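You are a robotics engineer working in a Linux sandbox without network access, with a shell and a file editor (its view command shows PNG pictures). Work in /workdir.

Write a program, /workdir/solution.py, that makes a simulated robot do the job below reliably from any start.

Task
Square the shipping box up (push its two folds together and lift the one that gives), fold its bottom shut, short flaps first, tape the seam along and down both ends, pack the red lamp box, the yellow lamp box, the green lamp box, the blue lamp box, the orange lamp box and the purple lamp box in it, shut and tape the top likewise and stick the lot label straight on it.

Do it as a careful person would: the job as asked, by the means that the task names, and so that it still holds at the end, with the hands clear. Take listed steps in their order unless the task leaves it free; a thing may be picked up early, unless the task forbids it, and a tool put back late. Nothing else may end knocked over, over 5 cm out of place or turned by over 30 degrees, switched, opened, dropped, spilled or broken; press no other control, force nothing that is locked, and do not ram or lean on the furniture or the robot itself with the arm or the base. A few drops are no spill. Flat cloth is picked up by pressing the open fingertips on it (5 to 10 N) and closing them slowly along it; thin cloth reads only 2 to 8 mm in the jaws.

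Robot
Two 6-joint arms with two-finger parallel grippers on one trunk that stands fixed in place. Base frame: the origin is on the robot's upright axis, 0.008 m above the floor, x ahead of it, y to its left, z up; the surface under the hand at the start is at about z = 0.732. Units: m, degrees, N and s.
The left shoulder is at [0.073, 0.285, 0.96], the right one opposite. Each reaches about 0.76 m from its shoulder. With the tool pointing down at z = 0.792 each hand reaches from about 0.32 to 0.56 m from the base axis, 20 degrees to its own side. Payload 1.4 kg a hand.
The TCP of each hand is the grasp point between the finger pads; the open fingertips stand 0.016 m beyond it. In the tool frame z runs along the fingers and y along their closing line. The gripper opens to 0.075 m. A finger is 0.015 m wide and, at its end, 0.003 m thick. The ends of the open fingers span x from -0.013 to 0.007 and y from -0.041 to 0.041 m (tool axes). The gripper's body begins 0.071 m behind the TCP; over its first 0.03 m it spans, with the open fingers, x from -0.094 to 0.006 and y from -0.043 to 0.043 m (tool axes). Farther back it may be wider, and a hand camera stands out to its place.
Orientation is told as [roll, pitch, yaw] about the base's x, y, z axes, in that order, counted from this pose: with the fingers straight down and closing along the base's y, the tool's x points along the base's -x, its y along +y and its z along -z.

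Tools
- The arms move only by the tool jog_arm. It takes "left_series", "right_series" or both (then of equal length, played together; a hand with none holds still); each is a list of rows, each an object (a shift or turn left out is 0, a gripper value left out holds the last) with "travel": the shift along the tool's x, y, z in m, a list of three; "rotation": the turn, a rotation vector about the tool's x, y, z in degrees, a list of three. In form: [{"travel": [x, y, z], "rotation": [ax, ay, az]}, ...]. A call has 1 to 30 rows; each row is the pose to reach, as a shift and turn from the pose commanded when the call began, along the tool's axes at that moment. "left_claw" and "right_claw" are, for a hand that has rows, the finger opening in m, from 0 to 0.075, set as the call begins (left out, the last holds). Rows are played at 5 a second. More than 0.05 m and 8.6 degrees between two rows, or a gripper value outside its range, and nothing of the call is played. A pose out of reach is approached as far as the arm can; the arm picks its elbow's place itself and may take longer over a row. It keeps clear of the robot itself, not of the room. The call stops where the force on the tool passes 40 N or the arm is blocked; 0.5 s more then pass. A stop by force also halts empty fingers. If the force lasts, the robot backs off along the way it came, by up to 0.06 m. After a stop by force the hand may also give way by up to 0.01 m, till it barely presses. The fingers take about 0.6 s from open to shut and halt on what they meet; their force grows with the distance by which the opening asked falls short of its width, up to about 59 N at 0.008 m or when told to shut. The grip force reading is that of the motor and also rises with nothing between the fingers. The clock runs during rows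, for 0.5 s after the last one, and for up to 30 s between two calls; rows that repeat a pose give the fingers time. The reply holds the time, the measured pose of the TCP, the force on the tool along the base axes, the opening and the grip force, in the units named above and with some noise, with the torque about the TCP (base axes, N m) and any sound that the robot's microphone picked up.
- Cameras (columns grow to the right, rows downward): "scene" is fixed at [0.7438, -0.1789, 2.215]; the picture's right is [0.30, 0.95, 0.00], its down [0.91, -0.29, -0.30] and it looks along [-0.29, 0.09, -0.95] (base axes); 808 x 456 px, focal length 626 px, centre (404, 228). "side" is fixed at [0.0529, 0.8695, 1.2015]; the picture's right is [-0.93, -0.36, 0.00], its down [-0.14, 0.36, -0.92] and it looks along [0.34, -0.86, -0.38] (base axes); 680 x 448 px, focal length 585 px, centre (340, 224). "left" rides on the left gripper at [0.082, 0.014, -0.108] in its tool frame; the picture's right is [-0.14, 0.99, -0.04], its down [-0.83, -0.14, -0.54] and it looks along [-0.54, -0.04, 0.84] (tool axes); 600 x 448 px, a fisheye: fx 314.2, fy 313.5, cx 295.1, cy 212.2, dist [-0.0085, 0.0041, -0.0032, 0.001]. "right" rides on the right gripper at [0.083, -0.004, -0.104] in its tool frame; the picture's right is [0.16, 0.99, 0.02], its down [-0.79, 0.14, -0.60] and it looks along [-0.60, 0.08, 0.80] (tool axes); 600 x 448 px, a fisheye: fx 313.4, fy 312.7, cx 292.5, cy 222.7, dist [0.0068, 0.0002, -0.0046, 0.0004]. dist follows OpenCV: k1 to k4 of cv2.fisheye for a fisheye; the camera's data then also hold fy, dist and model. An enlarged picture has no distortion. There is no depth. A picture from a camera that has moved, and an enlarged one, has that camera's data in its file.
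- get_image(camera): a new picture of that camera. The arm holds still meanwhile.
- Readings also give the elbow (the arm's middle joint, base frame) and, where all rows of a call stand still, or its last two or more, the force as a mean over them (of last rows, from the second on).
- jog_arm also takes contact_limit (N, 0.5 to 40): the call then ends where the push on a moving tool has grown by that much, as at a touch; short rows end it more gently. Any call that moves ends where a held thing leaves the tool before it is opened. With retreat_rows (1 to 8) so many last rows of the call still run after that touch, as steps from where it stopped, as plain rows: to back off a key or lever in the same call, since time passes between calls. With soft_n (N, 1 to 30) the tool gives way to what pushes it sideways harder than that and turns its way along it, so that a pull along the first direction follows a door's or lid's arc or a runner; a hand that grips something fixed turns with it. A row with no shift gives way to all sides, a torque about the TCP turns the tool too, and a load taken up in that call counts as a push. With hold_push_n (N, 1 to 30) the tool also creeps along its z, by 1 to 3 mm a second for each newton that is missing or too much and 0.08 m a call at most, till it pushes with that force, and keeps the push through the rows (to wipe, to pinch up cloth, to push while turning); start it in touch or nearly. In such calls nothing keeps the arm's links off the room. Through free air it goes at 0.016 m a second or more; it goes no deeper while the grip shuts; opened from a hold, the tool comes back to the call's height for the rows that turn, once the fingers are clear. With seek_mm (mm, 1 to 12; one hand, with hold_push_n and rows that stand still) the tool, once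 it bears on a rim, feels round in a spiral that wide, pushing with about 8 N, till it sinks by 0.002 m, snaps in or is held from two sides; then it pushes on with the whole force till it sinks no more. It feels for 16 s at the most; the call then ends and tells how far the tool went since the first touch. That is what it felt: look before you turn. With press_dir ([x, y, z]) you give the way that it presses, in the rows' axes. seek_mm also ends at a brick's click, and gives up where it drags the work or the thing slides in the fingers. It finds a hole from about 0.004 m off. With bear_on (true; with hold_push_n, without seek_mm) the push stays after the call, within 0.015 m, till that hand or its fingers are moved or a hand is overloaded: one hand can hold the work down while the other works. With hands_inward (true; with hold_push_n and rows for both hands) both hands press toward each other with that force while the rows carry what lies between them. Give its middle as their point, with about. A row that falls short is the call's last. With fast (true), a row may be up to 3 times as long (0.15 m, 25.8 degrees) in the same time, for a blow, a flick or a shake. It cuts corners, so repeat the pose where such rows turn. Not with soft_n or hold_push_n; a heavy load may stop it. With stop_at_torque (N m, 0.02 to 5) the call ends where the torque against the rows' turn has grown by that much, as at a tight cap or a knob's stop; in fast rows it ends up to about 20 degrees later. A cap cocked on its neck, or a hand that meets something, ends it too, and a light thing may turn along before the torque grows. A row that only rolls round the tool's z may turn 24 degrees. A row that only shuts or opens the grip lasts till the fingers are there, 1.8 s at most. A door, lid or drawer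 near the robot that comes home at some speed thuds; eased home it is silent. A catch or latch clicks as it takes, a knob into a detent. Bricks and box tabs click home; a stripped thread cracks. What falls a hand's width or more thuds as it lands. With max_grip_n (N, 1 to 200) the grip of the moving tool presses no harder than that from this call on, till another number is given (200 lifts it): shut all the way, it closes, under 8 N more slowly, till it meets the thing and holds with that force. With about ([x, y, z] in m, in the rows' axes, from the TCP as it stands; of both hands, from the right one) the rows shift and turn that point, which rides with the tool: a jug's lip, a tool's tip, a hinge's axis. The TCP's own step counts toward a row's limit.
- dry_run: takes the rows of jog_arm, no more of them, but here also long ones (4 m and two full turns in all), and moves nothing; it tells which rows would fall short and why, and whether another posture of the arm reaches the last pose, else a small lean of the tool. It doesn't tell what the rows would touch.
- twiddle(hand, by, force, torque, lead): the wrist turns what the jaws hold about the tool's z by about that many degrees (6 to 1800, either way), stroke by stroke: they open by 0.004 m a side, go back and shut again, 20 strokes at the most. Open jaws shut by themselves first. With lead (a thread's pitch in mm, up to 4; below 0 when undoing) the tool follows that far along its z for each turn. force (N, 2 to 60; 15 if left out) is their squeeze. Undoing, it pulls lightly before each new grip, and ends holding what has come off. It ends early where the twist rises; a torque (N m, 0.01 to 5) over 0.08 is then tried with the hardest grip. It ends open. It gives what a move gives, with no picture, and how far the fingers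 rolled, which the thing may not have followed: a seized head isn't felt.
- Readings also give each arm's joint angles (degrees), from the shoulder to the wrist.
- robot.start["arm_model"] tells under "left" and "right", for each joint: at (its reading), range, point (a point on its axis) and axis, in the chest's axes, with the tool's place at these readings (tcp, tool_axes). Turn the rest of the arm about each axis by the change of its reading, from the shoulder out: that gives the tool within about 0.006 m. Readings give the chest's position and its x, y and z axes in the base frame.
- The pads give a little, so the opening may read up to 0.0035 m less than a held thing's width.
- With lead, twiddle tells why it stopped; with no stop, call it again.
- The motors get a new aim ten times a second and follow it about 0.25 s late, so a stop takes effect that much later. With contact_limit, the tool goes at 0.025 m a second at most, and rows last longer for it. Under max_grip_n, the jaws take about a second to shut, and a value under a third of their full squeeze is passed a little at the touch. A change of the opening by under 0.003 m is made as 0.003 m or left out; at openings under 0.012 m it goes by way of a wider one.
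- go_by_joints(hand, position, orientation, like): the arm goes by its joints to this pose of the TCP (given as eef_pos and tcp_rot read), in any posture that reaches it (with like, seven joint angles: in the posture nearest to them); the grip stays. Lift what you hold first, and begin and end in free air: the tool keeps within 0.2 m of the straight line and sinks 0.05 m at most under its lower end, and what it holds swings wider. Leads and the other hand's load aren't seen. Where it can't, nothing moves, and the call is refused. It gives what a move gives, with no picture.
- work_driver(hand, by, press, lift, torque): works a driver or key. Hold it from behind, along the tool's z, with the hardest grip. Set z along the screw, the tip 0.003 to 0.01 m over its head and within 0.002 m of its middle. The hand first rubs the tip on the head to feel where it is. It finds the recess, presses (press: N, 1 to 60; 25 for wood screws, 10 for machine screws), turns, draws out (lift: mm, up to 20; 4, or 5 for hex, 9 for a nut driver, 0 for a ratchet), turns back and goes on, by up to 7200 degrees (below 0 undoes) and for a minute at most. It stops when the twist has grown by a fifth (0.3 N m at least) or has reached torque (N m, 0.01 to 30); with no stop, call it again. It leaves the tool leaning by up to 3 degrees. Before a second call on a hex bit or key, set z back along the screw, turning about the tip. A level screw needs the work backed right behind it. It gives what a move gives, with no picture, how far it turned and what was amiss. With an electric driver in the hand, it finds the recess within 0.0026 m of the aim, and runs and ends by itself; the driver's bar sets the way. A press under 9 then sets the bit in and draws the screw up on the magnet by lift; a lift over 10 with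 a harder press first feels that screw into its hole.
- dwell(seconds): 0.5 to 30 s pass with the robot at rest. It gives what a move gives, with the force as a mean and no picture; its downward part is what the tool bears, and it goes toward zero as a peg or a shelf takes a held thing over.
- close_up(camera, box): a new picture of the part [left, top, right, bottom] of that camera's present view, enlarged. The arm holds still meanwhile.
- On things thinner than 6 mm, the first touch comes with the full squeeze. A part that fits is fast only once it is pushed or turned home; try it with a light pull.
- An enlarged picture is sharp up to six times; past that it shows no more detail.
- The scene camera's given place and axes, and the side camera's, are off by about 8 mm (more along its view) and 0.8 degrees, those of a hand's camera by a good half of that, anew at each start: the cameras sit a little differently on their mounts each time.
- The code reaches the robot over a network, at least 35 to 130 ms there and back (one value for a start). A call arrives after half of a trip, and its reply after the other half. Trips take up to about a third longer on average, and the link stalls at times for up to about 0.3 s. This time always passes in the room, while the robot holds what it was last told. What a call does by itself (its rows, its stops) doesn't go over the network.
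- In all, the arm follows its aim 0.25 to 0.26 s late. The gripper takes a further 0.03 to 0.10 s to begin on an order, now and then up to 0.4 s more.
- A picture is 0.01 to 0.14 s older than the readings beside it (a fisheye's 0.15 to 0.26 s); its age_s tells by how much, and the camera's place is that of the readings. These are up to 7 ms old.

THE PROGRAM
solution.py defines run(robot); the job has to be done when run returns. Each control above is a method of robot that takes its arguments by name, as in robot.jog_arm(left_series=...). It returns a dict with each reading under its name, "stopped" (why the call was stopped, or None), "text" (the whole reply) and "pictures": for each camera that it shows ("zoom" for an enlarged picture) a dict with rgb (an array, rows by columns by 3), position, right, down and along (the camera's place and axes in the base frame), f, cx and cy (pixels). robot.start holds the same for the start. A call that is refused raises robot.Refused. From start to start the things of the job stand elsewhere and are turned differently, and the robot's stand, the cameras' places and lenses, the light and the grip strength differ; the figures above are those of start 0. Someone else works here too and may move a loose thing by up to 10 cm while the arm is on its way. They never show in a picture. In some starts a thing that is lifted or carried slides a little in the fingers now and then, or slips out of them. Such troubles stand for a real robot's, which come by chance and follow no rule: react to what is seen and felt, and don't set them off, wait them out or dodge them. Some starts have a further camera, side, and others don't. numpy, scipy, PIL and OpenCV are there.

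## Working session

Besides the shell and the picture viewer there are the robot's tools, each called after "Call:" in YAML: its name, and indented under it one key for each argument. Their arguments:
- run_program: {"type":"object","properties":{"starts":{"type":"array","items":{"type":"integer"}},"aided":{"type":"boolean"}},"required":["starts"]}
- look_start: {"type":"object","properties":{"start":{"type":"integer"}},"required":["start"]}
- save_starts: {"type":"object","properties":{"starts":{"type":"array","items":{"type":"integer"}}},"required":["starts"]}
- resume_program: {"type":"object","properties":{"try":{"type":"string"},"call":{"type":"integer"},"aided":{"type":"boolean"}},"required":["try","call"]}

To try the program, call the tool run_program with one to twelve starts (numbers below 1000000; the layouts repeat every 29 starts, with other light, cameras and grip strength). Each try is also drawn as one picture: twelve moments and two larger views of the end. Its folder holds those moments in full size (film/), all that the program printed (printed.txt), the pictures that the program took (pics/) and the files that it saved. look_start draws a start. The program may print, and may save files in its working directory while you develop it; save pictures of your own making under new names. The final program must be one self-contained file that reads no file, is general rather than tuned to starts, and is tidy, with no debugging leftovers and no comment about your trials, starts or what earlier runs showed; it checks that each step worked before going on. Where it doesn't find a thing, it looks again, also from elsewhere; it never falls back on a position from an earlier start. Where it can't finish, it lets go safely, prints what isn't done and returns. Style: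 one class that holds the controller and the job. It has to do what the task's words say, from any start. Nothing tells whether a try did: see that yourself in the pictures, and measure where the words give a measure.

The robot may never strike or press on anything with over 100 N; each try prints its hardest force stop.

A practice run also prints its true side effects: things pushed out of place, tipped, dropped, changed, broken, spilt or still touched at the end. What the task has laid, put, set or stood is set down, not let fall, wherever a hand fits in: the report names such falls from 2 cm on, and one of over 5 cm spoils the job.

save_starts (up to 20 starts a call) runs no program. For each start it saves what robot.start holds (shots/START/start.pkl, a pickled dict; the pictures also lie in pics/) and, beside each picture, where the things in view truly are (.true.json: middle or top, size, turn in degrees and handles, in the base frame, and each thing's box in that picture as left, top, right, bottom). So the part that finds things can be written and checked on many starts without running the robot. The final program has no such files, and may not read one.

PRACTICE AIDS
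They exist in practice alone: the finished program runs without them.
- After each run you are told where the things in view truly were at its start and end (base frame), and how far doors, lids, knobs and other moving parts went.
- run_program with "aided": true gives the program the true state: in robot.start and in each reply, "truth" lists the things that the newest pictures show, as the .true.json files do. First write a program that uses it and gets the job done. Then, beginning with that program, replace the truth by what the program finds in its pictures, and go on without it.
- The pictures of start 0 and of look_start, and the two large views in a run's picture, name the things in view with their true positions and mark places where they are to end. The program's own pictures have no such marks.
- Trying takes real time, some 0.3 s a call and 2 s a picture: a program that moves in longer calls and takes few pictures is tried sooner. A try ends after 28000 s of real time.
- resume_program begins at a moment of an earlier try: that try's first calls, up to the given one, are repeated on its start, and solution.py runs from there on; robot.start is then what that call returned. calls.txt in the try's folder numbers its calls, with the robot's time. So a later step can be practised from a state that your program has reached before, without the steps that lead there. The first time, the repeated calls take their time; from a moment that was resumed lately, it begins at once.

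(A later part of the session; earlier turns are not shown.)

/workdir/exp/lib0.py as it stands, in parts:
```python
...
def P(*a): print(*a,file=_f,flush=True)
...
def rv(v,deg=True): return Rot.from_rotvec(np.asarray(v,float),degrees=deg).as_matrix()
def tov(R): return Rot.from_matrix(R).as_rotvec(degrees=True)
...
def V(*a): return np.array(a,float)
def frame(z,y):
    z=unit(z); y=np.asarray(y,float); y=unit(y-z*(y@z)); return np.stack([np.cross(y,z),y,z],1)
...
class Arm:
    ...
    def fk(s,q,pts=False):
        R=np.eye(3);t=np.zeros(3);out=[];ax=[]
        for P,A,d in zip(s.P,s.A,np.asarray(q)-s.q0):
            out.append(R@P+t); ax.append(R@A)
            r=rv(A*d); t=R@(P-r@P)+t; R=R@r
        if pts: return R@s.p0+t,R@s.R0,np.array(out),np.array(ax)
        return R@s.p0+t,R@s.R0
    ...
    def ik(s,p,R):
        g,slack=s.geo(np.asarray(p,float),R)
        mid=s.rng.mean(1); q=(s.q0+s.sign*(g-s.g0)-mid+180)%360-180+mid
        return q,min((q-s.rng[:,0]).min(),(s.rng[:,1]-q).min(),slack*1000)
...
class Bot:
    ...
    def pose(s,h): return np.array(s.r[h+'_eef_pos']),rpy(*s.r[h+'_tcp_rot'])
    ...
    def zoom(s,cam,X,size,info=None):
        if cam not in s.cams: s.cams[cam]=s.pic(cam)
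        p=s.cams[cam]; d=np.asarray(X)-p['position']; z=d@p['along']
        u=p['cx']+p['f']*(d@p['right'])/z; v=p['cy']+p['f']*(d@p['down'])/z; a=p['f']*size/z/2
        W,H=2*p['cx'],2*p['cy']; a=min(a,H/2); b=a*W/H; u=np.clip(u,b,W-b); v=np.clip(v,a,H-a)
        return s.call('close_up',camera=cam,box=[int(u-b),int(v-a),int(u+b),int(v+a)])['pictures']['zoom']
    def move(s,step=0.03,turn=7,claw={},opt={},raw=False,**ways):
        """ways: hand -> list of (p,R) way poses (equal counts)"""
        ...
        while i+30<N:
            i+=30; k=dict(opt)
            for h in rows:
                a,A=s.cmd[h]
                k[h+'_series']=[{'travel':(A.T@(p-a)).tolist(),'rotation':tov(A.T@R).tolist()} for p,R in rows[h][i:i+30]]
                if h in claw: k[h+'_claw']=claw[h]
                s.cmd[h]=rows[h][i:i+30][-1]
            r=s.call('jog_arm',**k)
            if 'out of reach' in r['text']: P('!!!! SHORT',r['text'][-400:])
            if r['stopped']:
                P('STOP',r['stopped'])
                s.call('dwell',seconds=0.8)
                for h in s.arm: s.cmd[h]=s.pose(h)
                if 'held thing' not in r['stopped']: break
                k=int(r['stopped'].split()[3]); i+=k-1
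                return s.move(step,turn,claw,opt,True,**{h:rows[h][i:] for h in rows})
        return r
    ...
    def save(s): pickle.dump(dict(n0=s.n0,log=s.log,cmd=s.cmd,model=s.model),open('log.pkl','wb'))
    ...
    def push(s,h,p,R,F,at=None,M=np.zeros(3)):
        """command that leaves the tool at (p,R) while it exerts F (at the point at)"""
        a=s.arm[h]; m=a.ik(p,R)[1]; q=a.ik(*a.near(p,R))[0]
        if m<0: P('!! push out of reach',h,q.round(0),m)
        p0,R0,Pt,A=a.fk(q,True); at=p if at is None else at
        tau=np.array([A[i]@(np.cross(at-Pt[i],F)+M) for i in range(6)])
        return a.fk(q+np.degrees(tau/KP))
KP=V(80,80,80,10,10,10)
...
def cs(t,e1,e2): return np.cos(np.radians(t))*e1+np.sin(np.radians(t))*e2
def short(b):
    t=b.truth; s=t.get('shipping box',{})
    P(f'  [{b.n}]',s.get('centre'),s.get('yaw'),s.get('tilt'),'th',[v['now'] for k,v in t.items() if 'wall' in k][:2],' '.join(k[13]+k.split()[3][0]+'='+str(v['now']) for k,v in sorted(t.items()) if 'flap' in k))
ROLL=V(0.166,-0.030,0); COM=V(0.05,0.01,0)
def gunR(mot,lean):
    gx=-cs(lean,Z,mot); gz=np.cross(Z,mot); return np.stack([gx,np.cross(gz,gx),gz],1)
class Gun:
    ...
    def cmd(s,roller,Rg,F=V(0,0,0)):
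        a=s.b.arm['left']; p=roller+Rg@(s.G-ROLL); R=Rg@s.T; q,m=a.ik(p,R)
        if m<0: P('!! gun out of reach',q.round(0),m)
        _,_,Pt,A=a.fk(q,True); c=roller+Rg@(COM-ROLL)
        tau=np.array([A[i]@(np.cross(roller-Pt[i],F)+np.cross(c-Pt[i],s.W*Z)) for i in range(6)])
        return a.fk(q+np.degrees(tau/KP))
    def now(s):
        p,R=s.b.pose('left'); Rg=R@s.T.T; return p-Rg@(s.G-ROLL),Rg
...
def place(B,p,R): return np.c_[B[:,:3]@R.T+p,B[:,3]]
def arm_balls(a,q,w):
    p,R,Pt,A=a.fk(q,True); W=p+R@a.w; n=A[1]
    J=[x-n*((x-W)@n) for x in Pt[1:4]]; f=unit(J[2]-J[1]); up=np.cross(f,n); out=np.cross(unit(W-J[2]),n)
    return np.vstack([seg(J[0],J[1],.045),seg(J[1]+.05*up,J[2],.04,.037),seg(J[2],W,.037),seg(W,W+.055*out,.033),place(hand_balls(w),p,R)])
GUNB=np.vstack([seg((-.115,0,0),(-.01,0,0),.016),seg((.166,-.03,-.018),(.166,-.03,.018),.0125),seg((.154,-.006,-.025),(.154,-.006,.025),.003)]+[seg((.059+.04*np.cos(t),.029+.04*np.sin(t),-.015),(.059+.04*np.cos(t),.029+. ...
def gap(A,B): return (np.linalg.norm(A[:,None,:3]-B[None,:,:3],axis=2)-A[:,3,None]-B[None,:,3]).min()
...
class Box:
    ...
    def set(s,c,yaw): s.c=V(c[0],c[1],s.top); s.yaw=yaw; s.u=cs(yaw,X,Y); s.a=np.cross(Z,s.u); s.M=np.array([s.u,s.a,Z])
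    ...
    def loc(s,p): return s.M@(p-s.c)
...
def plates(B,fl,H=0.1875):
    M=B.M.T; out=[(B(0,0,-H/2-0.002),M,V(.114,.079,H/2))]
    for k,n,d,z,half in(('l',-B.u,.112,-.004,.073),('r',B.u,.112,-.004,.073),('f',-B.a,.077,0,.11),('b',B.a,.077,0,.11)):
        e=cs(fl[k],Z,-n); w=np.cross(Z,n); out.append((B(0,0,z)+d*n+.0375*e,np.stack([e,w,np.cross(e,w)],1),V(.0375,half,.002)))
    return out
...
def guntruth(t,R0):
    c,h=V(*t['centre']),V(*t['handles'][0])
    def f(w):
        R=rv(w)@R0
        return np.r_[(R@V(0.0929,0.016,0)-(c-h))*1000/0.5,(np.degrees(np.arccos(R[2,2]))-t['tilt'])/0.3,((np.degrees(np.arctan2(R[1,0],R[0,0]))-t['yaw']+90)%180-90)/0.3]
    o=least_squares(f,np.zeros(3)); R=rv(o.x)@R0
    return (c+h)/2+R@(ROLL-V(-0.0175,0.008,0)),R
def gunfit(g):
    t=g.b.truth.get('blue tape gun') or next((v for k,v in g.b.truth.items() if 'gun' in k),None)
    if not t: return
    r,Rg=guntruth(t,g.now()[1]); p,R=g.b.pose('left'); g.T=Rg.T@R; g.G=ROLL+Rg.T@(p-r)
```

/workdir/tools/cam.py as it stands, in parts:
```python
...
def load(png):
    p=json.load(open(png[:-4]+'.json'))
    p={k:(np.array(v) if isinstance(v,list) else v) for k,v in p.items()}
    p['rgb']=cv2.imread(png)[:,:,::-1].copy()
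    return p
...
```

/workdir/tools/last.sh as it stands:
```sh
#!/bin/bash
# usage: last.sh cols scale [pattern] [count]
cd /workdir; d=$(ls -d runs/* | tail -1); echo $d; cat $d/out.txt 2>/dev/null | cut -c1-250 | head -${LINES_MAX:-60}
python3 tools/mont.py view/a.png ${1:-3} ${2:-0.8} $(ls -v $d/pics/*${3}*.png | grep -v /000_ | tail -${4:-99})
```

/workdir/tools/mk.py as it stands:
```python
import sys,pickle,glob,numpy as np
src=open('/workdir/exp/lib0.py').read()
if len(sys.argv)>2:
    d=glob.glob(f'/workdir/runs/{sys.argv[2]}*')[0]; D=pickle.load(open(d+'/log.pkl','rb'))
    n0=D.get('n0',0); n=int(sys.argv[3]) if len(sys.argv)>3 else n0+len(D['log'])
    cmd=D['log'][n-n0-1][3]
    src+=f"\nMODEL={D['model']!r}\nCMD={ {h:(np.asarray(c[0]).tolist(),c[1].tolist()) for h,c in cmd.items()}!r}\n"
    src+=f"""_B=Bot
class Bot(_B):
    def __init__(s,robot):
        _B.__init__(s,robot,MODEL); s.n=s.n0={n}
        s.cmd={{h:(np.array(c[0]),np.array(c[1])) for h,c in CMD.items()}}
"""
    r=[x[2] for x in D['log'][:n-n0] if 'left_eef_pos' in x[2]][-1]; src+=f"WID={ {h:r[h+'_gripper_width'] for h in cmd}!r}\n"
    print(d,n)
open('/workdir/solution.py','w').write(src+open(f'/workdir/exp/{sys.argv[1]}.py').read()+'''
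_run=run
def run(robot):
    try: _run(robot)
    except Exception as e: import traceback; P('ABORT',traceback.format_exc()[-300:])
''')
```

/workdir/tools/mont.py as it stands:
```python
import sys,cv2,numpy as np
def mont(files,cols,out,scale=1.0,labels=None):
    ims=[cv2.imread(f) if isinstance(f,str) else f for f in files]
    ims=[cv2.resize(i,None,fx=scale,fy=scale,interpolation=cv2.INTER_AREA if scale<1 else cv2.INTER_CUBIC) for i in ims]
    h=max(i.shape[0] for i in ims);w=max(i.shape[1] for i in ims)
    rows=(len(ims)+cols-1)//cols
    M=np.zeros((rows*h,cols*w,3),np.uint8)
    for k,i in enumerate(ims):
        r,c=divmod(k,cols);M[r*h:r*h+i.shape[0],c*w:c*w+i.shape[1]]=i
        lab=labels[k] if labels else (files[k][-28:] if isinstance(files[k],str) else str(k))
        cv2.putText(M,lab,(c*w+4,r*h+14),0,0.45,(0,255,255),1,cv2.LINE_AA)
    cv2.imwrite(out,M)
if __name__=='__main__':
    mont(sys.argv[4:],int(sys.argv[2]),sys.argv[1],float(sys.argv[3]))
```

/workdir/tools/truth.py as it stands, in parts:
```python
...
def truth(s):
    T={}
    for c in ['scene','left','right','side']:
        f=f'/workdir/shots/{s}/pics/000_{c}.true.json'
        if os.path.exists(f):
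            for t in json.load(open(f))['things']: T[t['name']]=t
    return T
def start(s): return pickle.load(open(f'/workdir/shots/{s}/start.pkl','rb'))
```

View /workdir/view/a.png

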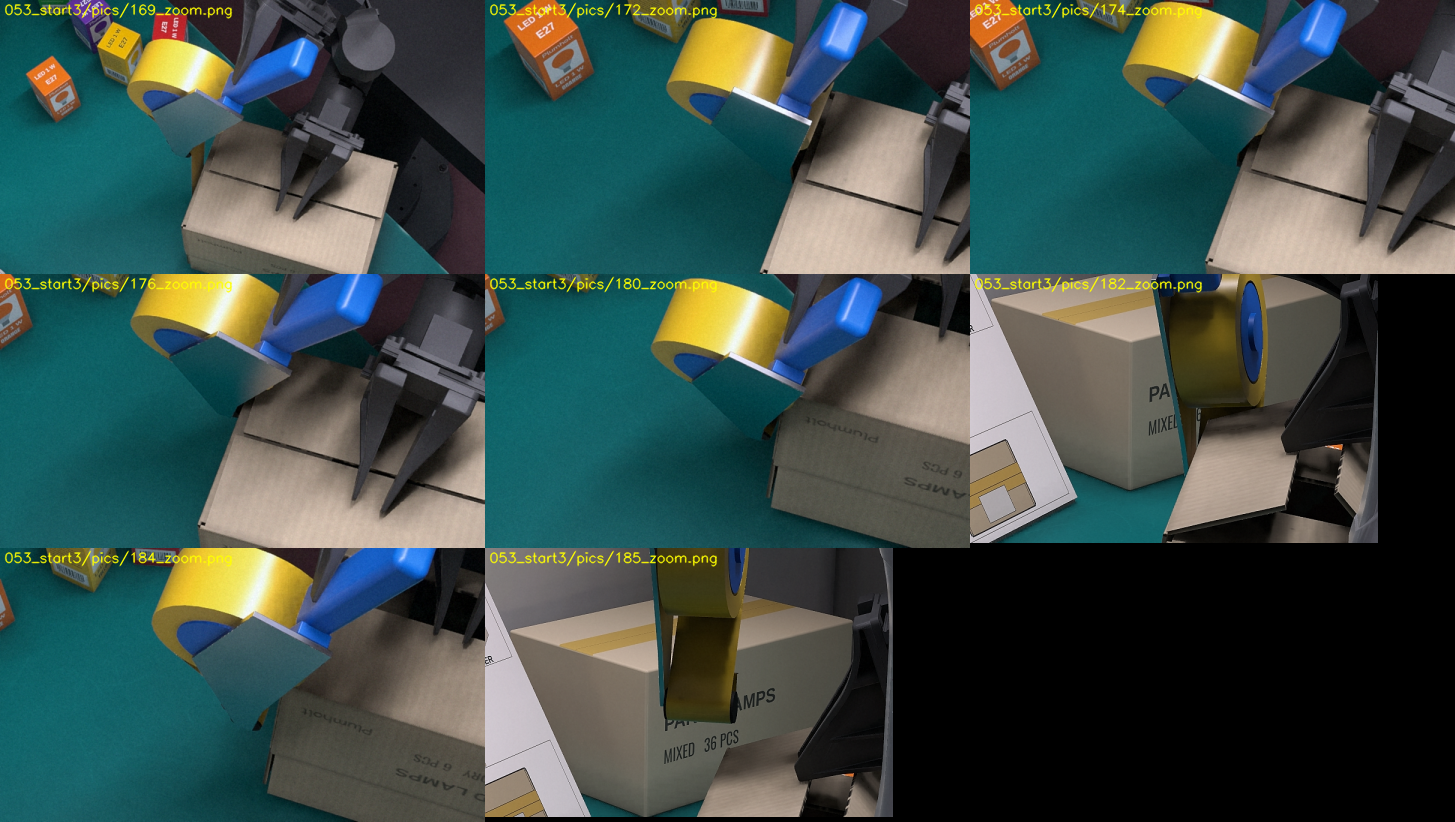

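```bash
cd /workdir && python3 - <<'E'
import cv2,numpy as np
a=cv2.imread('runs/053_start3/pics/169_zoom.png')[150:420,220:480]
b=cv2.imread('runs/053_start3/pics/182_zoom.png')[130:400,240:500]
c=cv2.imread('runs/051_start3/pics/146_zoom.png')[180:450,280:540]
cv2.imwrite('view/a.png',cv2.resize(np.hstack([a,b,c]),None,fx=2,fy=2,interpolation=cv2.INTER_CUBIC))
E
```

```text
(no output)
```

View /workdir/view/a.png

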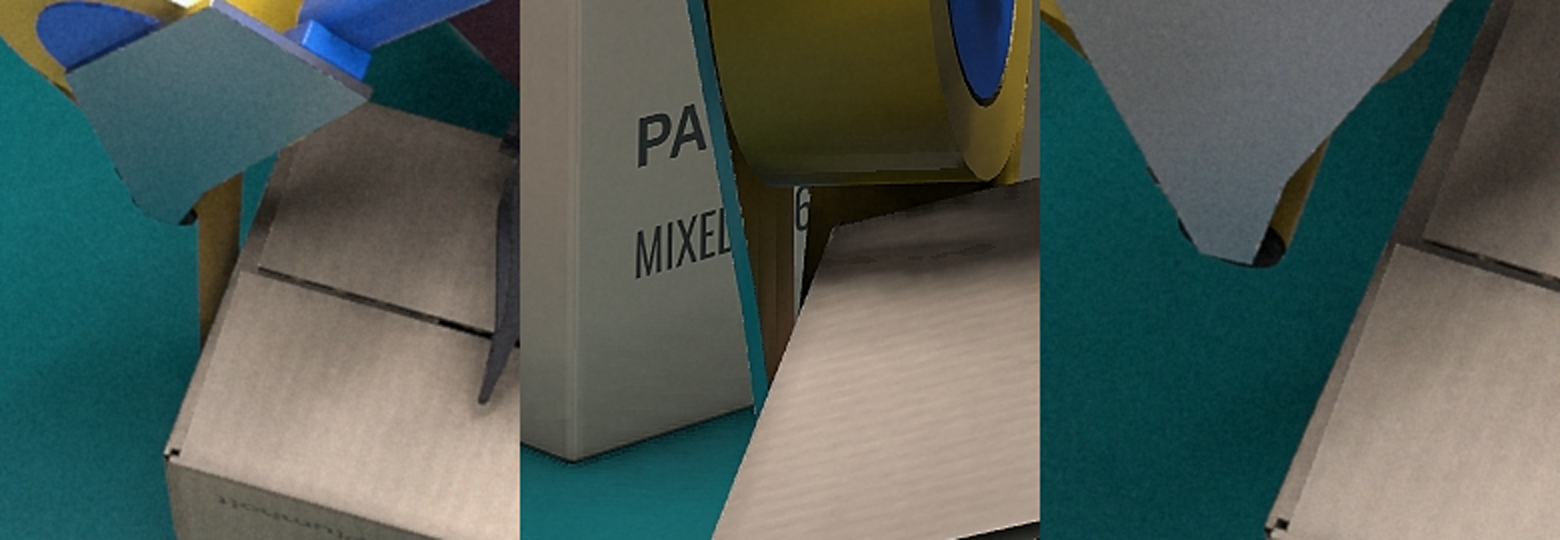

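```bash
cd /workdir && cat > exp/gunhead.py <<'E'
def setup(robot,c=(0.424,0.041),yaw=-61):
    global b,g,B,m,EXTRA
    b=Bot(robot); g=Gun(b,38,V(-0.0265,-0.001,-0.011)); T=0.733; g.T=rv(V(0,-6,-5))@g.T
    B=Box(b,T+0.1875); B.set(c,yaw); fl=dict(l=90,r=90,f=90,b=90)
    EXTRA=lambda pose:([place(GUNB,pose['left'][0]-pose['left'][1]@g.T.T@g.G,pose['left'][1]@g.T.T)],plates(B,fl))
    m=-B.u
def go(t,p,lean,F=V(0,0,0),step=0.01,cams=('scene',),fit=False,**k):
    b.move(left=g.cmd(p,gunR(m,lean),F),step=step,turn=4,**k); r,Rg=g.now(); tx=b.r['text']
    for c in cams: b.zoom(c,p,0.2)
    tr=b.truth.get('blue tape gun'); tr=guntruth(tr,Rg) if tr else (r,Rg)
    P(b.n,t,'roller',B.loc(r),'true',B.loc(tr[0]),np.round(B.M@tov(tr[1]@gunR(m,lean).T),1),'F',(B.M@b.r['left_ft_force']).round(1),[l for l in tx.split('\n') if 'sound' in l.lower() or 'heard' in l.lower()])
    if cams: short(b)
    if fit: gunfit(g)
    b.save(); t=b.truth.get('shipping box inside')
    if t and b.robot.__class__.__name__!='Fake':
        if np.linalg.norm(V(*t['top'])[:2]-B.c[:2])>0.025: raise SystemError('moved')
        B.set(t['top'],t['yaw'])
def bar(lean,z,F,x=0.025,y=0.022):
    p=B(x,y,z); R=frame(cs(lean,-Z,B.a),-B.u)
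    return b.push('right',p-R@V(0.005,0,0.016),R,-F*Z,p)
E
cat exp/gunhead.py - > exp/e34.py <<'E'
def run(robot):
    setup(robot)
    b.move(right=bar(80,0.002,17,-0.012))
    go('down',B(0.155,0,-0.05),15,cams=(),fit=True)
    go('touch',B(0.133,0,-0.05),15,3.5*m)
    go('up',B(0.133,0,-0.02),15,3.5*m)
    go('up',B(0.131,0,0.005),15,3*m)
    go('up',B(0.120,0,0.022),14,1*m)
    go('over',B(0.10,0,0.02),12,-3*Z)
    go('over',B(0.095,0,0.017),12,-12*Z)
    b.move(right=[bar(80,0.002,0,-0.007),bar(80,0.03,0,-0.015),bar(75,0.03,0,-0.04,-0.11)],step=0.015)
    go('alone',B(0.095,0,0.017),12,-12*Z,cams=('scene','side'))
    go('roll',B(0.06,0,0.017),22,-12*Z)
    go('roll',B(0.02,0,0.017),30,-12*Z,cams=('scene','side'))
E
python3 tools/mk.py e34 051 105 && KP=1e6 python3 tools/dry.py 3 2>&1 | head -60
```

```text
/workdir/runs/051_start3 105
1 arms 74 lamps 119 margin 2 37 box 87 -32 [ 56.  48.  24.  72. 143. -97.] [ 51.  22. 130. -51. 111.   4.]
2 arms 45 lamps 152 margin 2 37 box 2 8 [ 55.  57.  24.  82. 135. -99.] [ 51.  22. 130. -51. 111.   4.]
3 arms 46 lamps 156 margin 2 37 box -3 8 [ 55.  56.  24.  83. 135. -99.] [ 51.  22. 130. -51. 111.   4.]
5 arms 36 lamps 164 margin 2 37 box -16 8 [ 55.  53.  24.  86. 135. -99.] [ 51.  22. 130. -51. 111.   4.]
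7 arms 31 lamps 170 margin 2 37 box -27 8 [  55.   49.   27.   86.  135. -100.] [ 51.  22. 130. -51. 111.   4.]
9 arms 27 lamps 170 margin 2 37 box -21 8 [  55.   45.   31.   86.  135. -100.] [ 51.  22. 130. -51. 111.   4.]
11 arms 24 lamps 170 margin 2 37 box -14 8 [  55.   43.   34.   86.  135. -101.] [ 51.  22. 130. -51. 111.   4.]
13 arms 24 lamps 170 margin 2 37 box -13 8 [  55.   43.   34.   86.  135. -101.] [ 51.  22. 130. -51. 111.   4.]
15 arms 12 lamps 166 margin 2 28 box -13 8 [  55.   43.   34.   86.  135. -101.] [ 67.  -5. 147. -33. 126.  11.]
16 arms 61 lamps 195 margin 2 28 box -13 85 [  55.   43.   34.   86.  135. -101.] [ 67.  -5. 147. -33. 126.  11.]
19 arms 57 lamps 195 margin 7 28 box -14 85 [  53.   23.   64.   68.  133. -101.] [ 67.  -5. 147. -33. 126.  11.]
21 arms 52 lamps 195 margin 16 28 box 2 85 [  51.    2.   94.   50.  131. -102.] [ 67.  -5. 147. -33. 126.  11.]
```

```bash
cd /workdir && cat exp/gunhead.py - > exp/e34.py <<'E'
def run(robot):
    setup(robot)
    b.move(right=bar(80,0.002,17,-0.012))
    go('down',B(0.155,0,-0.04),22,cams=(),fit=True)
    go('touch',B(0.135,0,-0.04),22,3.5*m)
    go('up',B(0.133,0,-0.02),22,3.5*m)
    go('up',B(0.131,0,0.005),22,3*m)
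    go('up',B(0.122,0,0.022),21,1*m)
    go('over',B(0.105,0,0.02),19,-3*Z)
    go('over',B(0.10,0,0.017),19,-12*Z)
    b.move(right=[bar(80,0.002,0,-0.007),bar(80,0.025,0,-0.02),bar(80,0.025,0,-0.06,-0.11)],step=0.015)
    go('alone',B(0.095,0,0.017),19,-12*Z,cams=('scene','side'))
    go('roll',B(0.06,0,0.017),25,-12*Z)
    go('roll',B(0.02,0,0.017),30,-12*Z,cams=('scene','side'))
E
sed -i 's/^    if not t: return$/    if not t or g.b.robot.__class__.__name__=="Fake": return/' exp/lib0.py
python3 tools/mk.py e34 051 105 && KP=1e6 python3 tools/dry.py 3 2>&1 | head -60
```

```text
/workdir/runs/051_start3 105
1 arms 74 lamps 119 margin 2 37 box 87 -32 [ 56.  48.  24.  72. 143. -97.] [ 51.  22. 130. -51. 111.   4.]
2 arms 56 lamps 150 margin 3 37 box 28 8 [ 55.  52.  30.  75. 134. -99.] [ 51.  22. 130. -51. 111.   4.]
3 arms 40 lamps 155 margin 14 37 box 8 8 [ 54.  42.  48.  67. 134. -99.] [ 51.  22. 130. -51. 111.   4.]
5 arms 39 lamps 162 margin 13 37 box 6 8 [ 54.  44.  40.  73. 134. -99.] [ 51.  22. 130. -51. 111.   4.]
7 arms 42 lamps 170 margin 2 37 box 5 8 [ 54.  49.  24.  83. 134. -99.] [ 51.  22. 130. -51. 111.   4.]
9 arms 45 lamps 170 margin 2 37 box 4 8 [  54.   47.   24.   86.  134. -100.] [ 51.  22. 130. -51. 111.   4.]
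11 arms 42 lamps 170 margin 2 37 box 3 8 [  54.   45.   26.   86.  134. -100.] [ 51.  22. 130. -51. 111.   4.]
13 arms 41 lamps 170 margin 2 37 box 2 8 [  54.   45.   27.   86.  134. -100.] [ 51.  22. 130. -51. 111.   4.]
15 arms 33 lamps 166 margin 2 26 box 2 8 [  54.   45.   27.   86.  134. -100.] [ 71.   1. 149. -46. 131.   9.]
16 arms 96 lamps 206 margin 3 26 box 2 82 [  54.   43.   31.   85.  134. -100.] [ 71.   1. 149. -46. 131.   9.]
19 arms 70 lamps 206 margin 9 26 box 2 82 [  53.   18.   72.   62.  133. -101.] [ 71.   1. 149. -46. 131.   9.]
21 arms 64 lamps 206 margin 16 26 box 2 82 [  51.    2.   94.   50.  131. -102.] [ 71.   1. 149. -46. 131.   9.]
```

Call:
resume_program:
  try: "051_start3"
  call: 105
  aided: true

```text
start 3: the program ran to its end; ended at 208 s after 25 calls; force stops 0; side effects: small carton back bottom is still touched; sc gun is still touched; small carton front bottom is still touched; picture: runs/054_start3/film.png
truly, at the start (base frame, m): shipping box middle [0.472, 0.069, 0.735], turned -88.0 degrees; red lamp box middle [0.316, -0.224, 0.777], turned 42.0 degrees; shipping box inside top [0.423, 0.068, 0.811], turned -88.0 degrees; yellow lamp box middle [0.383, -0.257, 0.777], turned -160.0 degrees; green lamp box middle [0.384, -0.418, 0.777], turned -133.0 degrees; blue lamp box middle [0.371, -0.509, 0.777], turned 38.0 degrees; orange lamp box middle [0.493, -0.281, 0.777], turned 177.0 degrees; purple lamp box middle [0.378, -0.332, 0.777], turned -2.0 degrees; lot label middle [0.499, 0.501, 0.808], turned -67.0 degrees; shipping box front bottom flap middle [0.379, 0.066, 0.735], turned to 0.0 degrees (shut 90.0, open 0.0); shipping box back bottom flap middle [0.383, -0.083, 0.744],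 turned to 0.0 degrees (shut 90.0, open 0.0); shipping box left bottom flap middle [0.382, 0.102, 0.741], turned to 0.0 degrees (shut 90.0, open 0.0); shipping box back wall middle [0.477, -0.081, 0.744], turned to 178.0 degrees (shut 90.0, open 0.0); shipping box left wall middle [0.471, 0.104, 0.741], turned to 2.0 degrees (shut 90.0, open 0.0); shipping box back top flap middle [0.57, -0.078, 0.744], turned to 0.0 degrees (shut 90.0, open 0.0); shipping box left top flap middle [0.561, 0.107, 0.741], turned to 0.0 degrees (shut 90.0, open 0.0)
truly, at the end (base frame, m): shipping box middle [0.346, 0.011, 0.864], turned -61.0 degrees; red lamp box middle [0.316, -0.224, 0.777], turned 42.0 degrees; shipping box inside top [0.413, 0.048, 0.914], turned -61.0 degrees; yellow lamp box middle [0.383, -0.257, 0.777], turned -160.0 degrees; green lamp box middle [0.384, -0.418, 0.777], turned -133.0 degrees; blue lamp box middle [0.371, -0.509, 0.777], turned 38.0 degrees; orange lamp box middle [0.493, -0.281, 0.777], turned 177.0 degrees; purple lamp box middle [0.378, -0.332, 0.777], turned -2.0 degrees; lot label middle [0.499, 0.501, 0.808], turned -67.0 degrees; shipping box back bottom flap middle [0.449, 0.062, 0.921], turned to 89.2 degrees (shut 90.0, open 0.0); shipping box front bottom flap middle [0.379, 0.029, 0.923], turned to 85.7 degrees (shut 90.0, open 0.0); shipping box right bottom flap middle [0.452, -0.018, 0.916], turned to 89.7 degrees (shut 90.0, open 0.0); shipping box left bottom flap middle [0.377, 0.109, 0.916], turned to 89.6 degrees (shut 90.0, open 0.0); blue tape gun middle [0.454, -0.079, 1.026], turned -89.0 degrees; shipping box back wall middle [0.483, 0.081, 0.864], turned to 92.4 degrees (shut 90.0, open 0.0); shipping box right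 wall middle [0.469, -0.052, 0.864], turned to 87.6 degrees (shut 90.0, open 0.0)
truly, parts that move: shipping box front bottom flap turns from 90 (shut) to 0 (open) degrees: 0 at the start, 0 to 86.7 on the way, 85.7 at the end; shipping box back bottom flap turns from 90 (shut) to 0 (open) degrees: 0 at the start, 0 to 90.3 on the way, 89.2 at the end; shipping box left bottom flap turns from 90 (shut) to 0 (open) degrees: 0 at the start, 0 to 90 on the way, 89.6 at the end; shipping box back wall turns from 90 (shut) to 0 (open) degrees: 178 at the start, 92.4 to 178 on the way, 92.4 at the end; shipping box left wall turns from 90 (shut) to 0 (open) degrees: 2 at the start, 2 to 87.6 on the way, 87.6 at the end; shipping box back top flap turns from 90 (shut) to 0 (open) degrees: 0 at the start, 0 to 3.2 on the way, 3.2 at the end; shipping box left top flap turns from 90 (shut) to 0 (open) degrees: 0 at the start, 0 to 0 on the way, 0 at the end; shipping box right bottom flap turns from 90 (shut) to 0 (open) degrees: 90 at the start, 89.7 to 90 on the way, 89.7 at the end
```

```bash
cd /workdir && tools/last.sh 4 0.5 zoom 11
```

```text
runs/054_start3
107 down roller [ 0.1502 -0.0036 -0.0401] true [ 0.154  -0.0088 -0.0426] [-2.2  0.6 -2.2] F [-8.5  0.2 -6.9] []
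110 touch roller [ 0.1401 -0.0031 -0.0454] true [ 0.14   -0.009  -0.0442] [-2.  -0.9  0.7] F [10.9  0.1  0.1] []
  [110] [0.357, 0.005, 0.864] -61.0 90 th [92.4, 87.6] bb=90.3 fb=86.6 lb=90.0 rb=90.0
112 up roller [ 0.1338 -0.0037 -0.0234] true [ 0.1351 -0.0097 -0.0211] [-1.8 -1.2 -0.2] F [ 0.9 -0.3 -4.9] []
  [112] [0.357, 0.005, 0.864] -61.0 90 th [92.4, 87.6] bb=90.3 fb=86.6 lb=90.0 rb=90.0
!! out of reach left 2 3 [ 55.  48.  23.  88. 141. -98.] -0.3
114 up roller [ 0.1337 -0.0054  0.0021] true [ 0.133  -0.0114  0.0037] [-1.8 -1.5 -0.2] F [ 6.5  0.5 -2.2] []
  [114] [0.357, 0.005, 0.864] -61.0 90 th [92.4, 87.6] bb=90.3 fb=86.6 lb=90.0 rb=90.0
!! gun out of reach [ 55.  52.  14.  93. 137. -97.] -6.778831849358902
!! out of reach left 1 2 [ 55.  50.  15.  91. 140. -97.] -2.8
116 up roller [ 0.1214 -0.003   0.0173] true [ 0.1217 -0.0074  0.0189] [-1.  -2.2  0.2] F [-0.1 -0.6 -3.9] []
  [116] [0.357, 0.005, 0.864] -61.0 90 th [92.4, 87.6] bb=90.3 fb=86.6 lb=90.0 rb=90.0
!! gun out of reach [ 55.  52.  14.  95. 137. -97.] -6.763955394243737
!! out of reach left 1 2 [ 55.  51.  15.  93. 137. -97.] -5.4
118 over roller [ 0.1202 -0.0059  0.0167] true [ 0.1212 -0.0091  0.0189] [-1.1 -4.2 -0.2] F [ 1.3 -0.  -1.1] []
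  [118] [0.357, 0.005, 0.864] -61.0 90 th [92.4, 87.6] bb=90.3 fb=86.6 lb=90.0 rb=90.0
!! gun out of reach [ 55.  46.  26.  89. 137. -97.] -0.8630967424701907
!! out of reach left 5 6 [ 55.  49.  27.  93. 131. -98.] -5.2
120 over roller [ 0.1278 -0.0442 -0.0332] true [ 0.1332 -0.0497 -0.0322] [-8.1 -2.5 -4.7] F [13.1  0.1  1.5] ['heard: rip, snap']
  [120] [0.357, 0.005, 0.864] -61.0 90 th [92.4, 87.6] bb=90.3 fb=86.6 lb=90.0 rb=90.0
!!!! SHORT  angles: [50.6, 20.1, 0.0, 131.2, -52.1, 110.8, 4.4]
right_elbow: [0.13, -0.2139, 1.2082]
right hand out of reach, approached as far as the arm can: row 10 (row 10: the arm would meet the other arm; short by 0.01 m and 2.0 degrees)
right joints allow a turn about the tool's z of: [0.0, -120.0]
chest position: [-0.0, -0.0, 0.96]
chest axes: [[1.0, 0.0, 0.0], [0.0, 1.0, 0.0001], [0.0, -0.0001, 1.0]]
!! out of reach left 0 1 [ 55.  45.  34.  90. 131. -98.] -2.1
!!!! SHORT 1.3, 21.6]
right_ft_force: [0.4, 0.6, 3.3]
right_ft_torque: [0.07, 0.02, -0.11]
right_gripper_width: 0.0201
right_grasp_force: 0.3
right_joint angles: [50.4, 20.1, 0.0, 131.2, -52.1, 110.7, 4.5]
right_elbow: [0.1309, -0.2149, 1.2078]
left joints allow a turn about the tool's z of: [0.0, -10.0]
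chest position: [-0.0, -0.0, 0.96]
chest axes: [[1.0, 0.0, 0.0], [0.0, 1.0, 0.0001], [0.0, -0.0001, 1.0]]
125 alone roller [ 0.1167 -0.0495 -0.0377] true [ 0.1202 -0.0552 -0.037 ] [-9.   0.2 -3.6] F [ 6.1 -1.4 -2.1] []
  [125] [0.346, 0.011, 0.864] -61.0 90 th [92.4, 87.6] bb=89.2 fb=85.7 lb=89.6 rb=89.7
!!!! SHORT 1.3, 21.6]
right_ft_force: [0.1, 0.6, 4.7]
right_ft_torque: [0.07, 0.06, -0.08]
right_gripper_width: 0.0201
right_grasp_force: 0.5
right_joint angles: [50.4, 20.1, 0.0, 131.2, -52.1, 110.7, 4.5]
right_elbow: [0.1309, -0.2149, 1.2078]
left joints allow a turn about the tool's z of: [0.0, -10.0]
chest position: [-0.0, -0.0, 0.96]
chest axes: [[1.0, 0.0, 0.0], [0.0, 1.0, 0.0001], [0.0, -0.0001, 1.0]]
127 roll roller [ 0.1273 -0.0428 -0.0377] true [ 0.1308 -0.0484 -0.037 ] [-8.8  6.2 -4.1] F [ 6.  -0.3 -2.3] []
  [127] [0.346, 0.011, 0.864] -61.0 90 th [92.4, 87.6] bb=89.2 fb=85.7 lb=89.6 rb=89.7
!!!! SHORT 1.3, 21.6]
right_ft_force: [-0.6, 0.8, 4.7]
right_ft_torque: [0.05, 0.0, -0.08]
right_gripper_width: 0.0201
right_grasp_force: 0.4
right_joint angles: [50.4, 20.1, 0.0, 131.2, -52.1, 110.7, 4.5]
right_elbow: [0.1309, -0.2149, 1.2078]
left joints allow a turn about the tool's z of: [0.0, -10.0]
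chest position: [-0.0, -0.0, 0.96]
```

View /workdir/view/a.png

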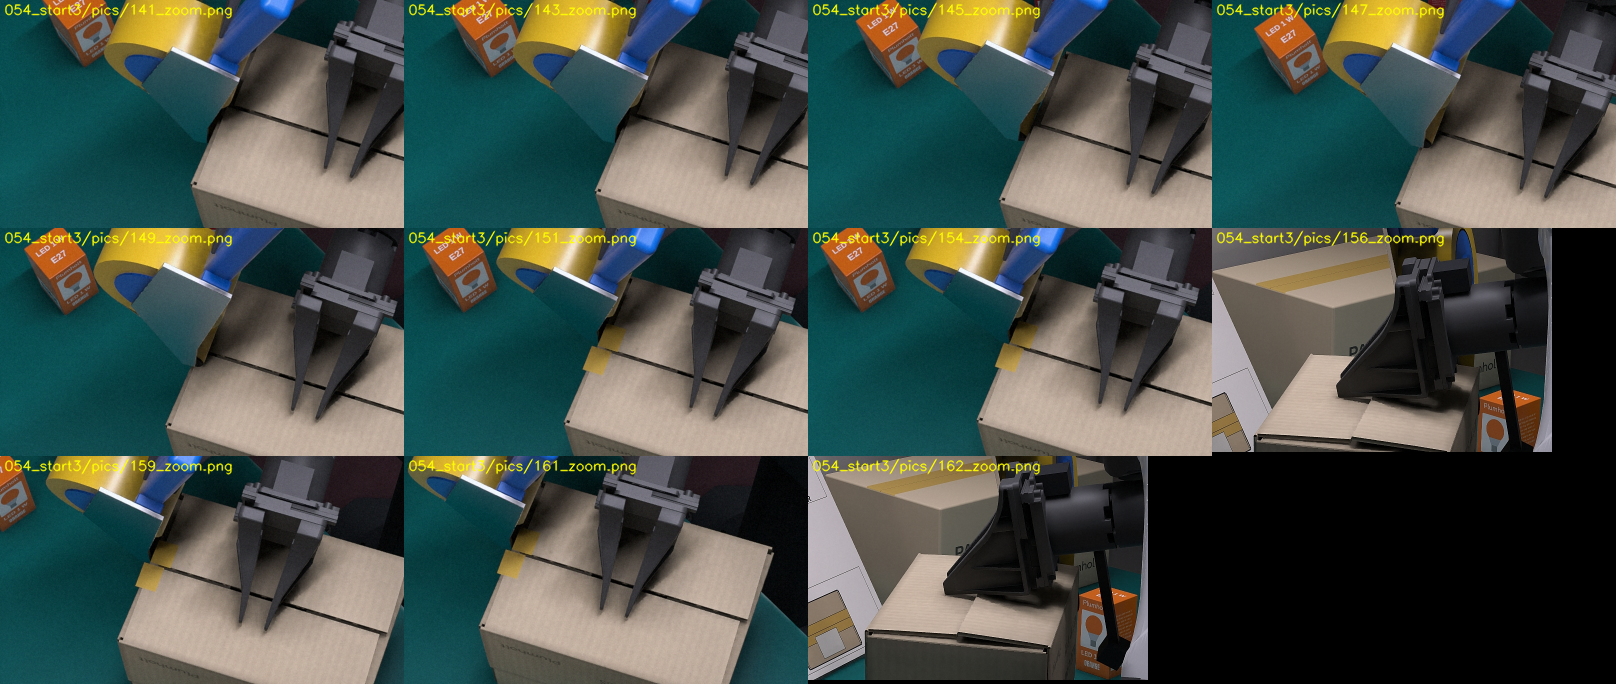

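```bash
cd /workdir; python3 - <<'E'
import pickle,glob
for f in sorted(glob.glob('/workdir/runs/*/log.pkl')):
    try: d=pickle.load(open(f,'rb'))
    except Exception: continue
    o=[]
    for i,x in enumerate(d['log']):
        r=x[2]
        h=[l for l in r['text'].split('\n') if 'heard' in l]
        if h: o.append((d.get('n0',0)+i+1,h[0][7:]))
    if o: print(f.split('/')[3],o)
d=pickle.load(open('/workdir/runs/054_start3/log.pkl','rb'))
print([ (k,v) for k,v in d['log'][13][2].items() if k not in('text','truth')][-8:])
E
sed -i "s/P('!!!! SHORT',r\['text'\]\[-400:\])/P('!!!! SHORT',[l for l in r['text'].split('\\\\n') if 'out of reach' in l])/" exp/lib0.py; grep -n SHORT exp/lib0.py
```

```text
053_start3 [(137, 'snap')]
054_start3 [(119, 'rip, snap')]
[('right_gripper_width', 0.0197), ('right_grasp_force', 0.0), ('right_joint angles', [50.7, 22.0, 0.0, 129.8, -50.9, 113.3, 4.2]), ('right_elbow', [0.1351, -0.208, 1.2051]), ("left joints allow a turn about the tool's z of", [10.0, -10.0]), ('chest position', [-0.0001, -0.0001, 0.96]), ('chest axes', [[1.0, 0.0, 0.0001], [0.0, 1.0, 0.0002], [-0.0001, -0.0002, 1.0]]), ('heard', 'rip, snap')]
110:            if 'out of reach' in r['text']: P('!!!! SHORT',[l for l in r['text'].split('\n') if 'out of reach' in l])
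```

```bash
cd /workdir && cat > /tmp/scan2.py <<'E'
import sys,pickle,itertools
sys.path.insert(0,'/workdir/exp')
import lib0
from lib0 import *
lib0.P=lambda *a:None
st=pickle.load(open('/workdir/shots/3/start.pkl','rb'))
class R: start=st
b=Bot(R)
def cmdq(a,p,R,loads):
    q,m=a.ik(p,R)
    if m<0: return q,m
    _,_,Pt,A=a.fk(q,True)
    tau=sum((A*np.cross(at-Pt,F)).sum(1) for at,F in loads)
    q2=q+np.degrees(tau/KP)
    lo=a.rng[:,0].copy(); lo[2]=20
    return q,min((q-lo).min(),(a.rng[:,1]-q).min(),(q2-lo).min(),(a.rng[:,1]-q2).min())
res=[]
for beta,flip in itertools.product((10,20,30,38),(0,1)):
  T=rv(Y*-beta)@frame(-Z,Y)@rv(Z*180*flip); G=V(-0.027,0,-0.006)
  for x,y,yaw in itertools.product((0.40,0.44),(-0.04,0.02,0.08),(-90,-75,-60,-45)):
    out=[]
    for top in(0.9205,0.852):
      B=Box(b,top); B.set((x,y),yaw); m=-B.u; ms=[];gs=[]
      for p,lean,F,ub in ((B(.15,0,.02),24,0*Z,-.01),(B(.135,0,-.045),21,3*m,-.01),(B(.125,0,.025),22,0*Z,-.01),(B(.095,0,.017),20,-12*Z,-.01),(B(0,0,.017),30,-12*Z,None),(B(-.1,0,.017),35,-8*Z,.03),(B(-.135,0,-.05),50,-3*m,.03),(B(-.15,0,-.05),25,0*m,.03)):
        Rg=gunR(m,lean); a=b.arm['left']; q,mg=cmdq(a,p+Rg@(G-ROLL),Rg@T,[(p,F),(p+Rg@(COM-ROLL),4*Z)]); ms.append(mg)
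        if ub is not None and mg>-5:
            Rr=frame(cs(80,-Z,B.a),-B.u); qr,mr=b.arm['right'].ik(B(ub,.022,.002)-Rr@V(.005,0,.016),Rr)
            gs.append(gap(arm_balls(a,q,.022),arm_balls(b.arm['right'],qr,.0))*1000)
      out+=[min(ms[:4]),min(ms[4:]),min(gs or [0])]
    res.append((min(out[0],out[1],out[3],out[4],out[2]/4,out[5]/4),beta,flip,x,y,yaw,np.round(out)))
res.sort(key=lambda r:-r[0])
for r in res[:40]: print(round(r[0],1),*r[1:])
E
python3 /tmp/scan2.py
```

```text
9.1 30 1 0.44 0.08 -75 [38. 26. 40. 41. 14. 36.]
9.0 30 1 0.44 0.02 -75 [20. 23. 45. 37. 10. 36.]
8.5 38 1 0.44 0.08 -75 [28. 34. 37. 45. 22. 34.]
7.0 38 1 0.4 0.02 -75 [19. 25. 35. 37. 11. 28.]
6.8 30 1 0.4 0.08 -75 [36. 23. 32. 38.  9. 27.]
6.5 38 1 0.4 0.08 -75 [27. 31. 29. 44. 17. 26.]
6.2 38 1 0.4 0.08 -60 [12. 22. 50. 30.  6. 50.]
5.8 20 1 0.44 0.08 -75 [31. 18. 43. 31.  6. 36.]
5.1 38 1 0.44 0.08 -60 [ 5. 22. 49. 32.  7. 49.]
4.7 30 1 0.4 0.02 -75 [28. 19. 38. 34.  5. 27.]
4.3 30 1 0.44 -0.04 -90 [16. 36. 26. 44. 26. 17.]
3.9 30 1 0.44 0.02 -90 [43. 39. 18. 50. 29. 16.]
3.6 20 1 0.44 0.02 -90 [40. 30. 22. 40. 21. 14.]
3.4 20 1 0.44 0.08 -90 [45. 34. 18. 45. 26. 14.]
3.2 38 1 0.44 0.02 -90 [30. 39. 14. 48. 38. 13.]
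3.0 20 1 0.44 0.02 -75 [27. 16. 42. 27.  3. 28.]
2.7 30 1 0.44 0.08 -90 [47. 35. 11. 54. 35. 11.]
2.4 38 1 0.4 -0.04 -90 [10. 37. 14. 42. 25.  9.]
2.2 30 1 0.4 0.08 -60 [18. 12. 43. 29.  2. 43.]
1.9 30 1 0.4 -0.04 -90 [28. 30. 18. 43. 18.  7.]
1.8 20 1 0.44 -0.04 -90 [35. 28. 29. 36. 19.  7.]
1.8 30 1 0.44 0.08 -60 [20. 17. 42. 31.  2. 42.]
1.6 38 1 0.44 0.08 -90 [36. 30.  8. 52. 30.  7.]
1.5 30 1 0.4 0.02 -90 [42. 33. 10. 46. 22.  6.]
1.3 20 1 0.4 0.08 -90 [41. 28. 10. 41. 18.  5.]
1.3 38 1 0.4 0.02 -90 [31. 36.  6. 48. 30.  5.]
1.0 30 1 0.4 0.08 -90 [46. 31.  4. 50. 29.  5.]
0.8 20 1 0.4 0.02 -90 [36. 23. 14. 36. 13.  3.]
0.5 20 1 0.4 0.08 -75 [27. 15. 35. 27.  0. 25.]
0.1 10 1 0.44 -0.04 -75 [14. 12. 31. 14.  1.  1.]
-0.2 38 1 0.4 0.08 -90 [35. 27. -0. 52. 27. -1.]
-0.3 20 1 0.4 -0.04 -90 [33. 21. 20. 33. 11. -1.]
-0.7 10 1 0.44 0.08 -90 [37. 25. 10. 37. 18. -3.]
-0.8 38 1 0.44 0.02 -75 [-1. 29. 43. 38. 16. 39.]
-1.1 10 1 0.44 0.08 -75 [22. 10. 29. 22. -1. 11.]
-1.2 20 1 0.4 -0.04 -75 [-0. 13. 42. 21. -1.  9.]
-2.2 10 1 0.44 0.02 -90 [32. 22.  9. 32. 14. -9.]
-2.2 20 1 0.4 0.02 -75 [23. 13. 39. 23. -2. 19.]
-2.5 10 1 0.44 0.02 -75 [18. 10. 29. 18. -2.  4.]
-3.1 10 1 0.4 0.08 -90 [ 32.  19.   1.  32.  10. -13.]
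```

```bash
cd /workdir; sed -n '1,/^res=/p' /tmp/scan2.py > /tmp/scan3.py && cat >> /tmp/scan3.py <<'E'
for beta,x,y,yaw in((34,.43,.05,-70),(34,.43,.05,-80),(34,.46,.05,-75)):
  T=rv(Y*-beta)@frame(-Z,Y)@rv(Z*180); G=V(-0.027,0,-0.006)
  for top in(0.9205,):
      B=Box(b,top); B.set((x,y),yaw); m=-B.u; print(beta,x,y,yaw,top)
      for p,lean,F,ub in ((B(.15,0,.02),24,0*Z,-.01),(B(.135,0,-.05),15,3*m,-.01),(B(.125,0,.025),12,0*Z,-.01),(B(.085,0,.017),10,-12*Z,-.01),(B(-.1,0,.017),35,-8*Z,.03),(B(-.135,0,-.05),50,-3*m,.03),(B(-.135,0,-.05),70,-3*m,.03),(B(-.15,0,-.05),25,0*m,.03)):
        Rg=gunR(m,lean); a=b.arm['left']; q,mg=cmdq(a,p+Rg@(G-ROLL),Rg@T,[(p,F),(p+Rg@(COM-ROLL),4*Z)])
        Rr=frame(cs(80,-Z,B.a),-B.u); qr,mr=b.arm['right'].ik(B(ub,.022,.002)-Rr@V(.005,0,.016),Rr)
        A1,A2=arm_balls(a,q,.022),arm_balls(b.arm['right'],qr,.0); D=np.linalg.norm(A1[:,None,:3]-A2[None,:,:3],axis=2)-A1[:,3,None]-A2[None,:,3]; i,j=np.unravel_index(D.argmin(),D.shape)
        print(q.round(0),round(mg),round(D.min()*1000),B.loc(A1[i,:3]).round(2),A1[i,3].round(3),B.loc(A2[j,:3]).round(2),A2[j,3].round(3),'gun',round(1000*gap(place(GUNB,p-Rg@ROLL,Rg),A2)))
E
python3 /tmp/scan3.py
```

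```text
34 0.43 0.05 -70 0.9205
[ 49.  32.  44.  59. 134.  63.] 23 66 [ 0.1  -0.14  0.2 ] 0.02 [ 0.05 -0.24  0.16] 0.038 gun 85
[ 51.  39.  46.  58. 137.  62.] 25 59 [ 0.12 -0.14  0.13] 0.02 [ 0.04 -0.23  0.13] 0.037 gun 87
[ 51.  48.  14.  83. 138.  61.] -36 50 [ 0.09 -0.15  0.19] 0.02 [ 0.05 -0.24  0.16] 0.038 gun 85
[ 50.  47.  14.  85. 138.  59.] -12 53 [ 0.07 -0.14  0.19] 0.02 [ 0.05 -0.24  0.16] 0.038 gun 52
[ 13. -33. 120.  30. 101.  46.] 52 158 [-0.18 -0.14  0.18] 0.02 [ 0.02 -0.14  0.14] 0.033 gun 61
[-20. -44. 152.   6.  64.  44.] 23 229 [-0.26 -0.14  0.09] 0.02 [ 0.03 -0.15  0.08] 0.037 gun 119
[-43. -25. 170. -36.  36.  58.] 5 272 [-0.3  -0.14  0.04] 0.02 [-0.   -0.07  0.03] 0.01 gun 138
[ 13. -34. 130.  26. 105.  38.] 45 172 [-0.2  -0.14  0.13] 0.02 [ 0.02 -0.14  0.14] 0.033 gun 84
34 0.43 0.05 -80 0.9205
[ 49.  23.  59.  47. 126.  54.] 38 46 [ 0.1  -0.14  0.2 ] 0.02 [ 0.07 -0.23  0.16] 0.038 gun 85
[ 51.  29.  63.  44. 131.  52.] 42 39 [ 0.12 -0.14  0.13] 0.02 [ 0.06 -0.21  0.13] 0.037 gun 87
[ 52.  46.  14.  77. 132.  51.] -10 47 [ 0.11 -0.14  0.2 ] 0.02 [ 0.07 -0.23  0.16] 0.038 gun 85
[ 50.  33.  40.  66. 132.  48.] 17 43 [ 0.08 -0.14  0.2 ] 0.02 [ 0.07 -0.23  0.16] 0.038 gun 52
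[  3. -25. 117.  26.  83.  37.] 57 155 [-0.18 -0.14  0.18] 0.02 [ 0.02 -0.14  0.14] 0.033 gun 61
[-24. -24. 143.  -2.  52.  38.] 32 228 [-0.26 -0.14  0.09] 0.02 [ 0.02 -0.14  0.14] 0.033 gun 119
[-39.  -3. 155. -40.  31.  54.] 20 272 [-0.3  -0.14  0.04] 0.02 [-0.   -0.07  0.03] 0.01 gun 138
[  4. -26. 126.  20.  88.  28.] 49 169 [-0.2  -0.14  0.13] 0.02 [ 0.02 -0.14  0.14] 0.033 gun 84
34 0.46 0.05 -75 0.9205
[ 46.  33.  43.  54. 128.  56.] 22 63 [ 0.1  -0.14  0.2 ] 0.02 [ 0.06 -0.24  0.16] 0.038 gun 85
[ 48.  39.  46.  52. 132.  54.] 26 55 [ 0.12 -0.14  0.13] 0.02 [ 0.05 -0.22  0.13] 0.037 gun 87
[ 49.  49.  14.  77. 134.  53.] -34 46 [ 0.09 -0.15  0.19] 0.02 [ 0.06 -0.24  0.16] 0.038 gun 85
[ 47.  47.  14.  78. 133.  51.] -11 51 [ 0.08 -0.14  0.2 ] 0.02 [ 0.06 -0.24  0.16] 0.038 gun 52
[  7. -23. 115.  25.  90.  40.] 58 157 [-0.18 -0.14  0.18] 0.02 [ 0.02 -0.14  0.14] 0.033 gun 61
[-20. -26. 145.  -4.  60.  42.] 30 229 [-0.26 -0.14  0.09] 0.02 [ 0.03 -0.15  0.08] 0.037 gun 119
[-36.  -6. 158. -45.  38.  59.] 17 272 [-0.3  -0.14  0.04] 0.02 [-0.   -0.07  0.03] 0.01 gun 138
[  7. -23. 125.  19.  95.  32.] 50 171 [-0.2  -0.14  0.13] 0.02 [ 0.02 -0.14  0.14] 0.033 gun 84
```

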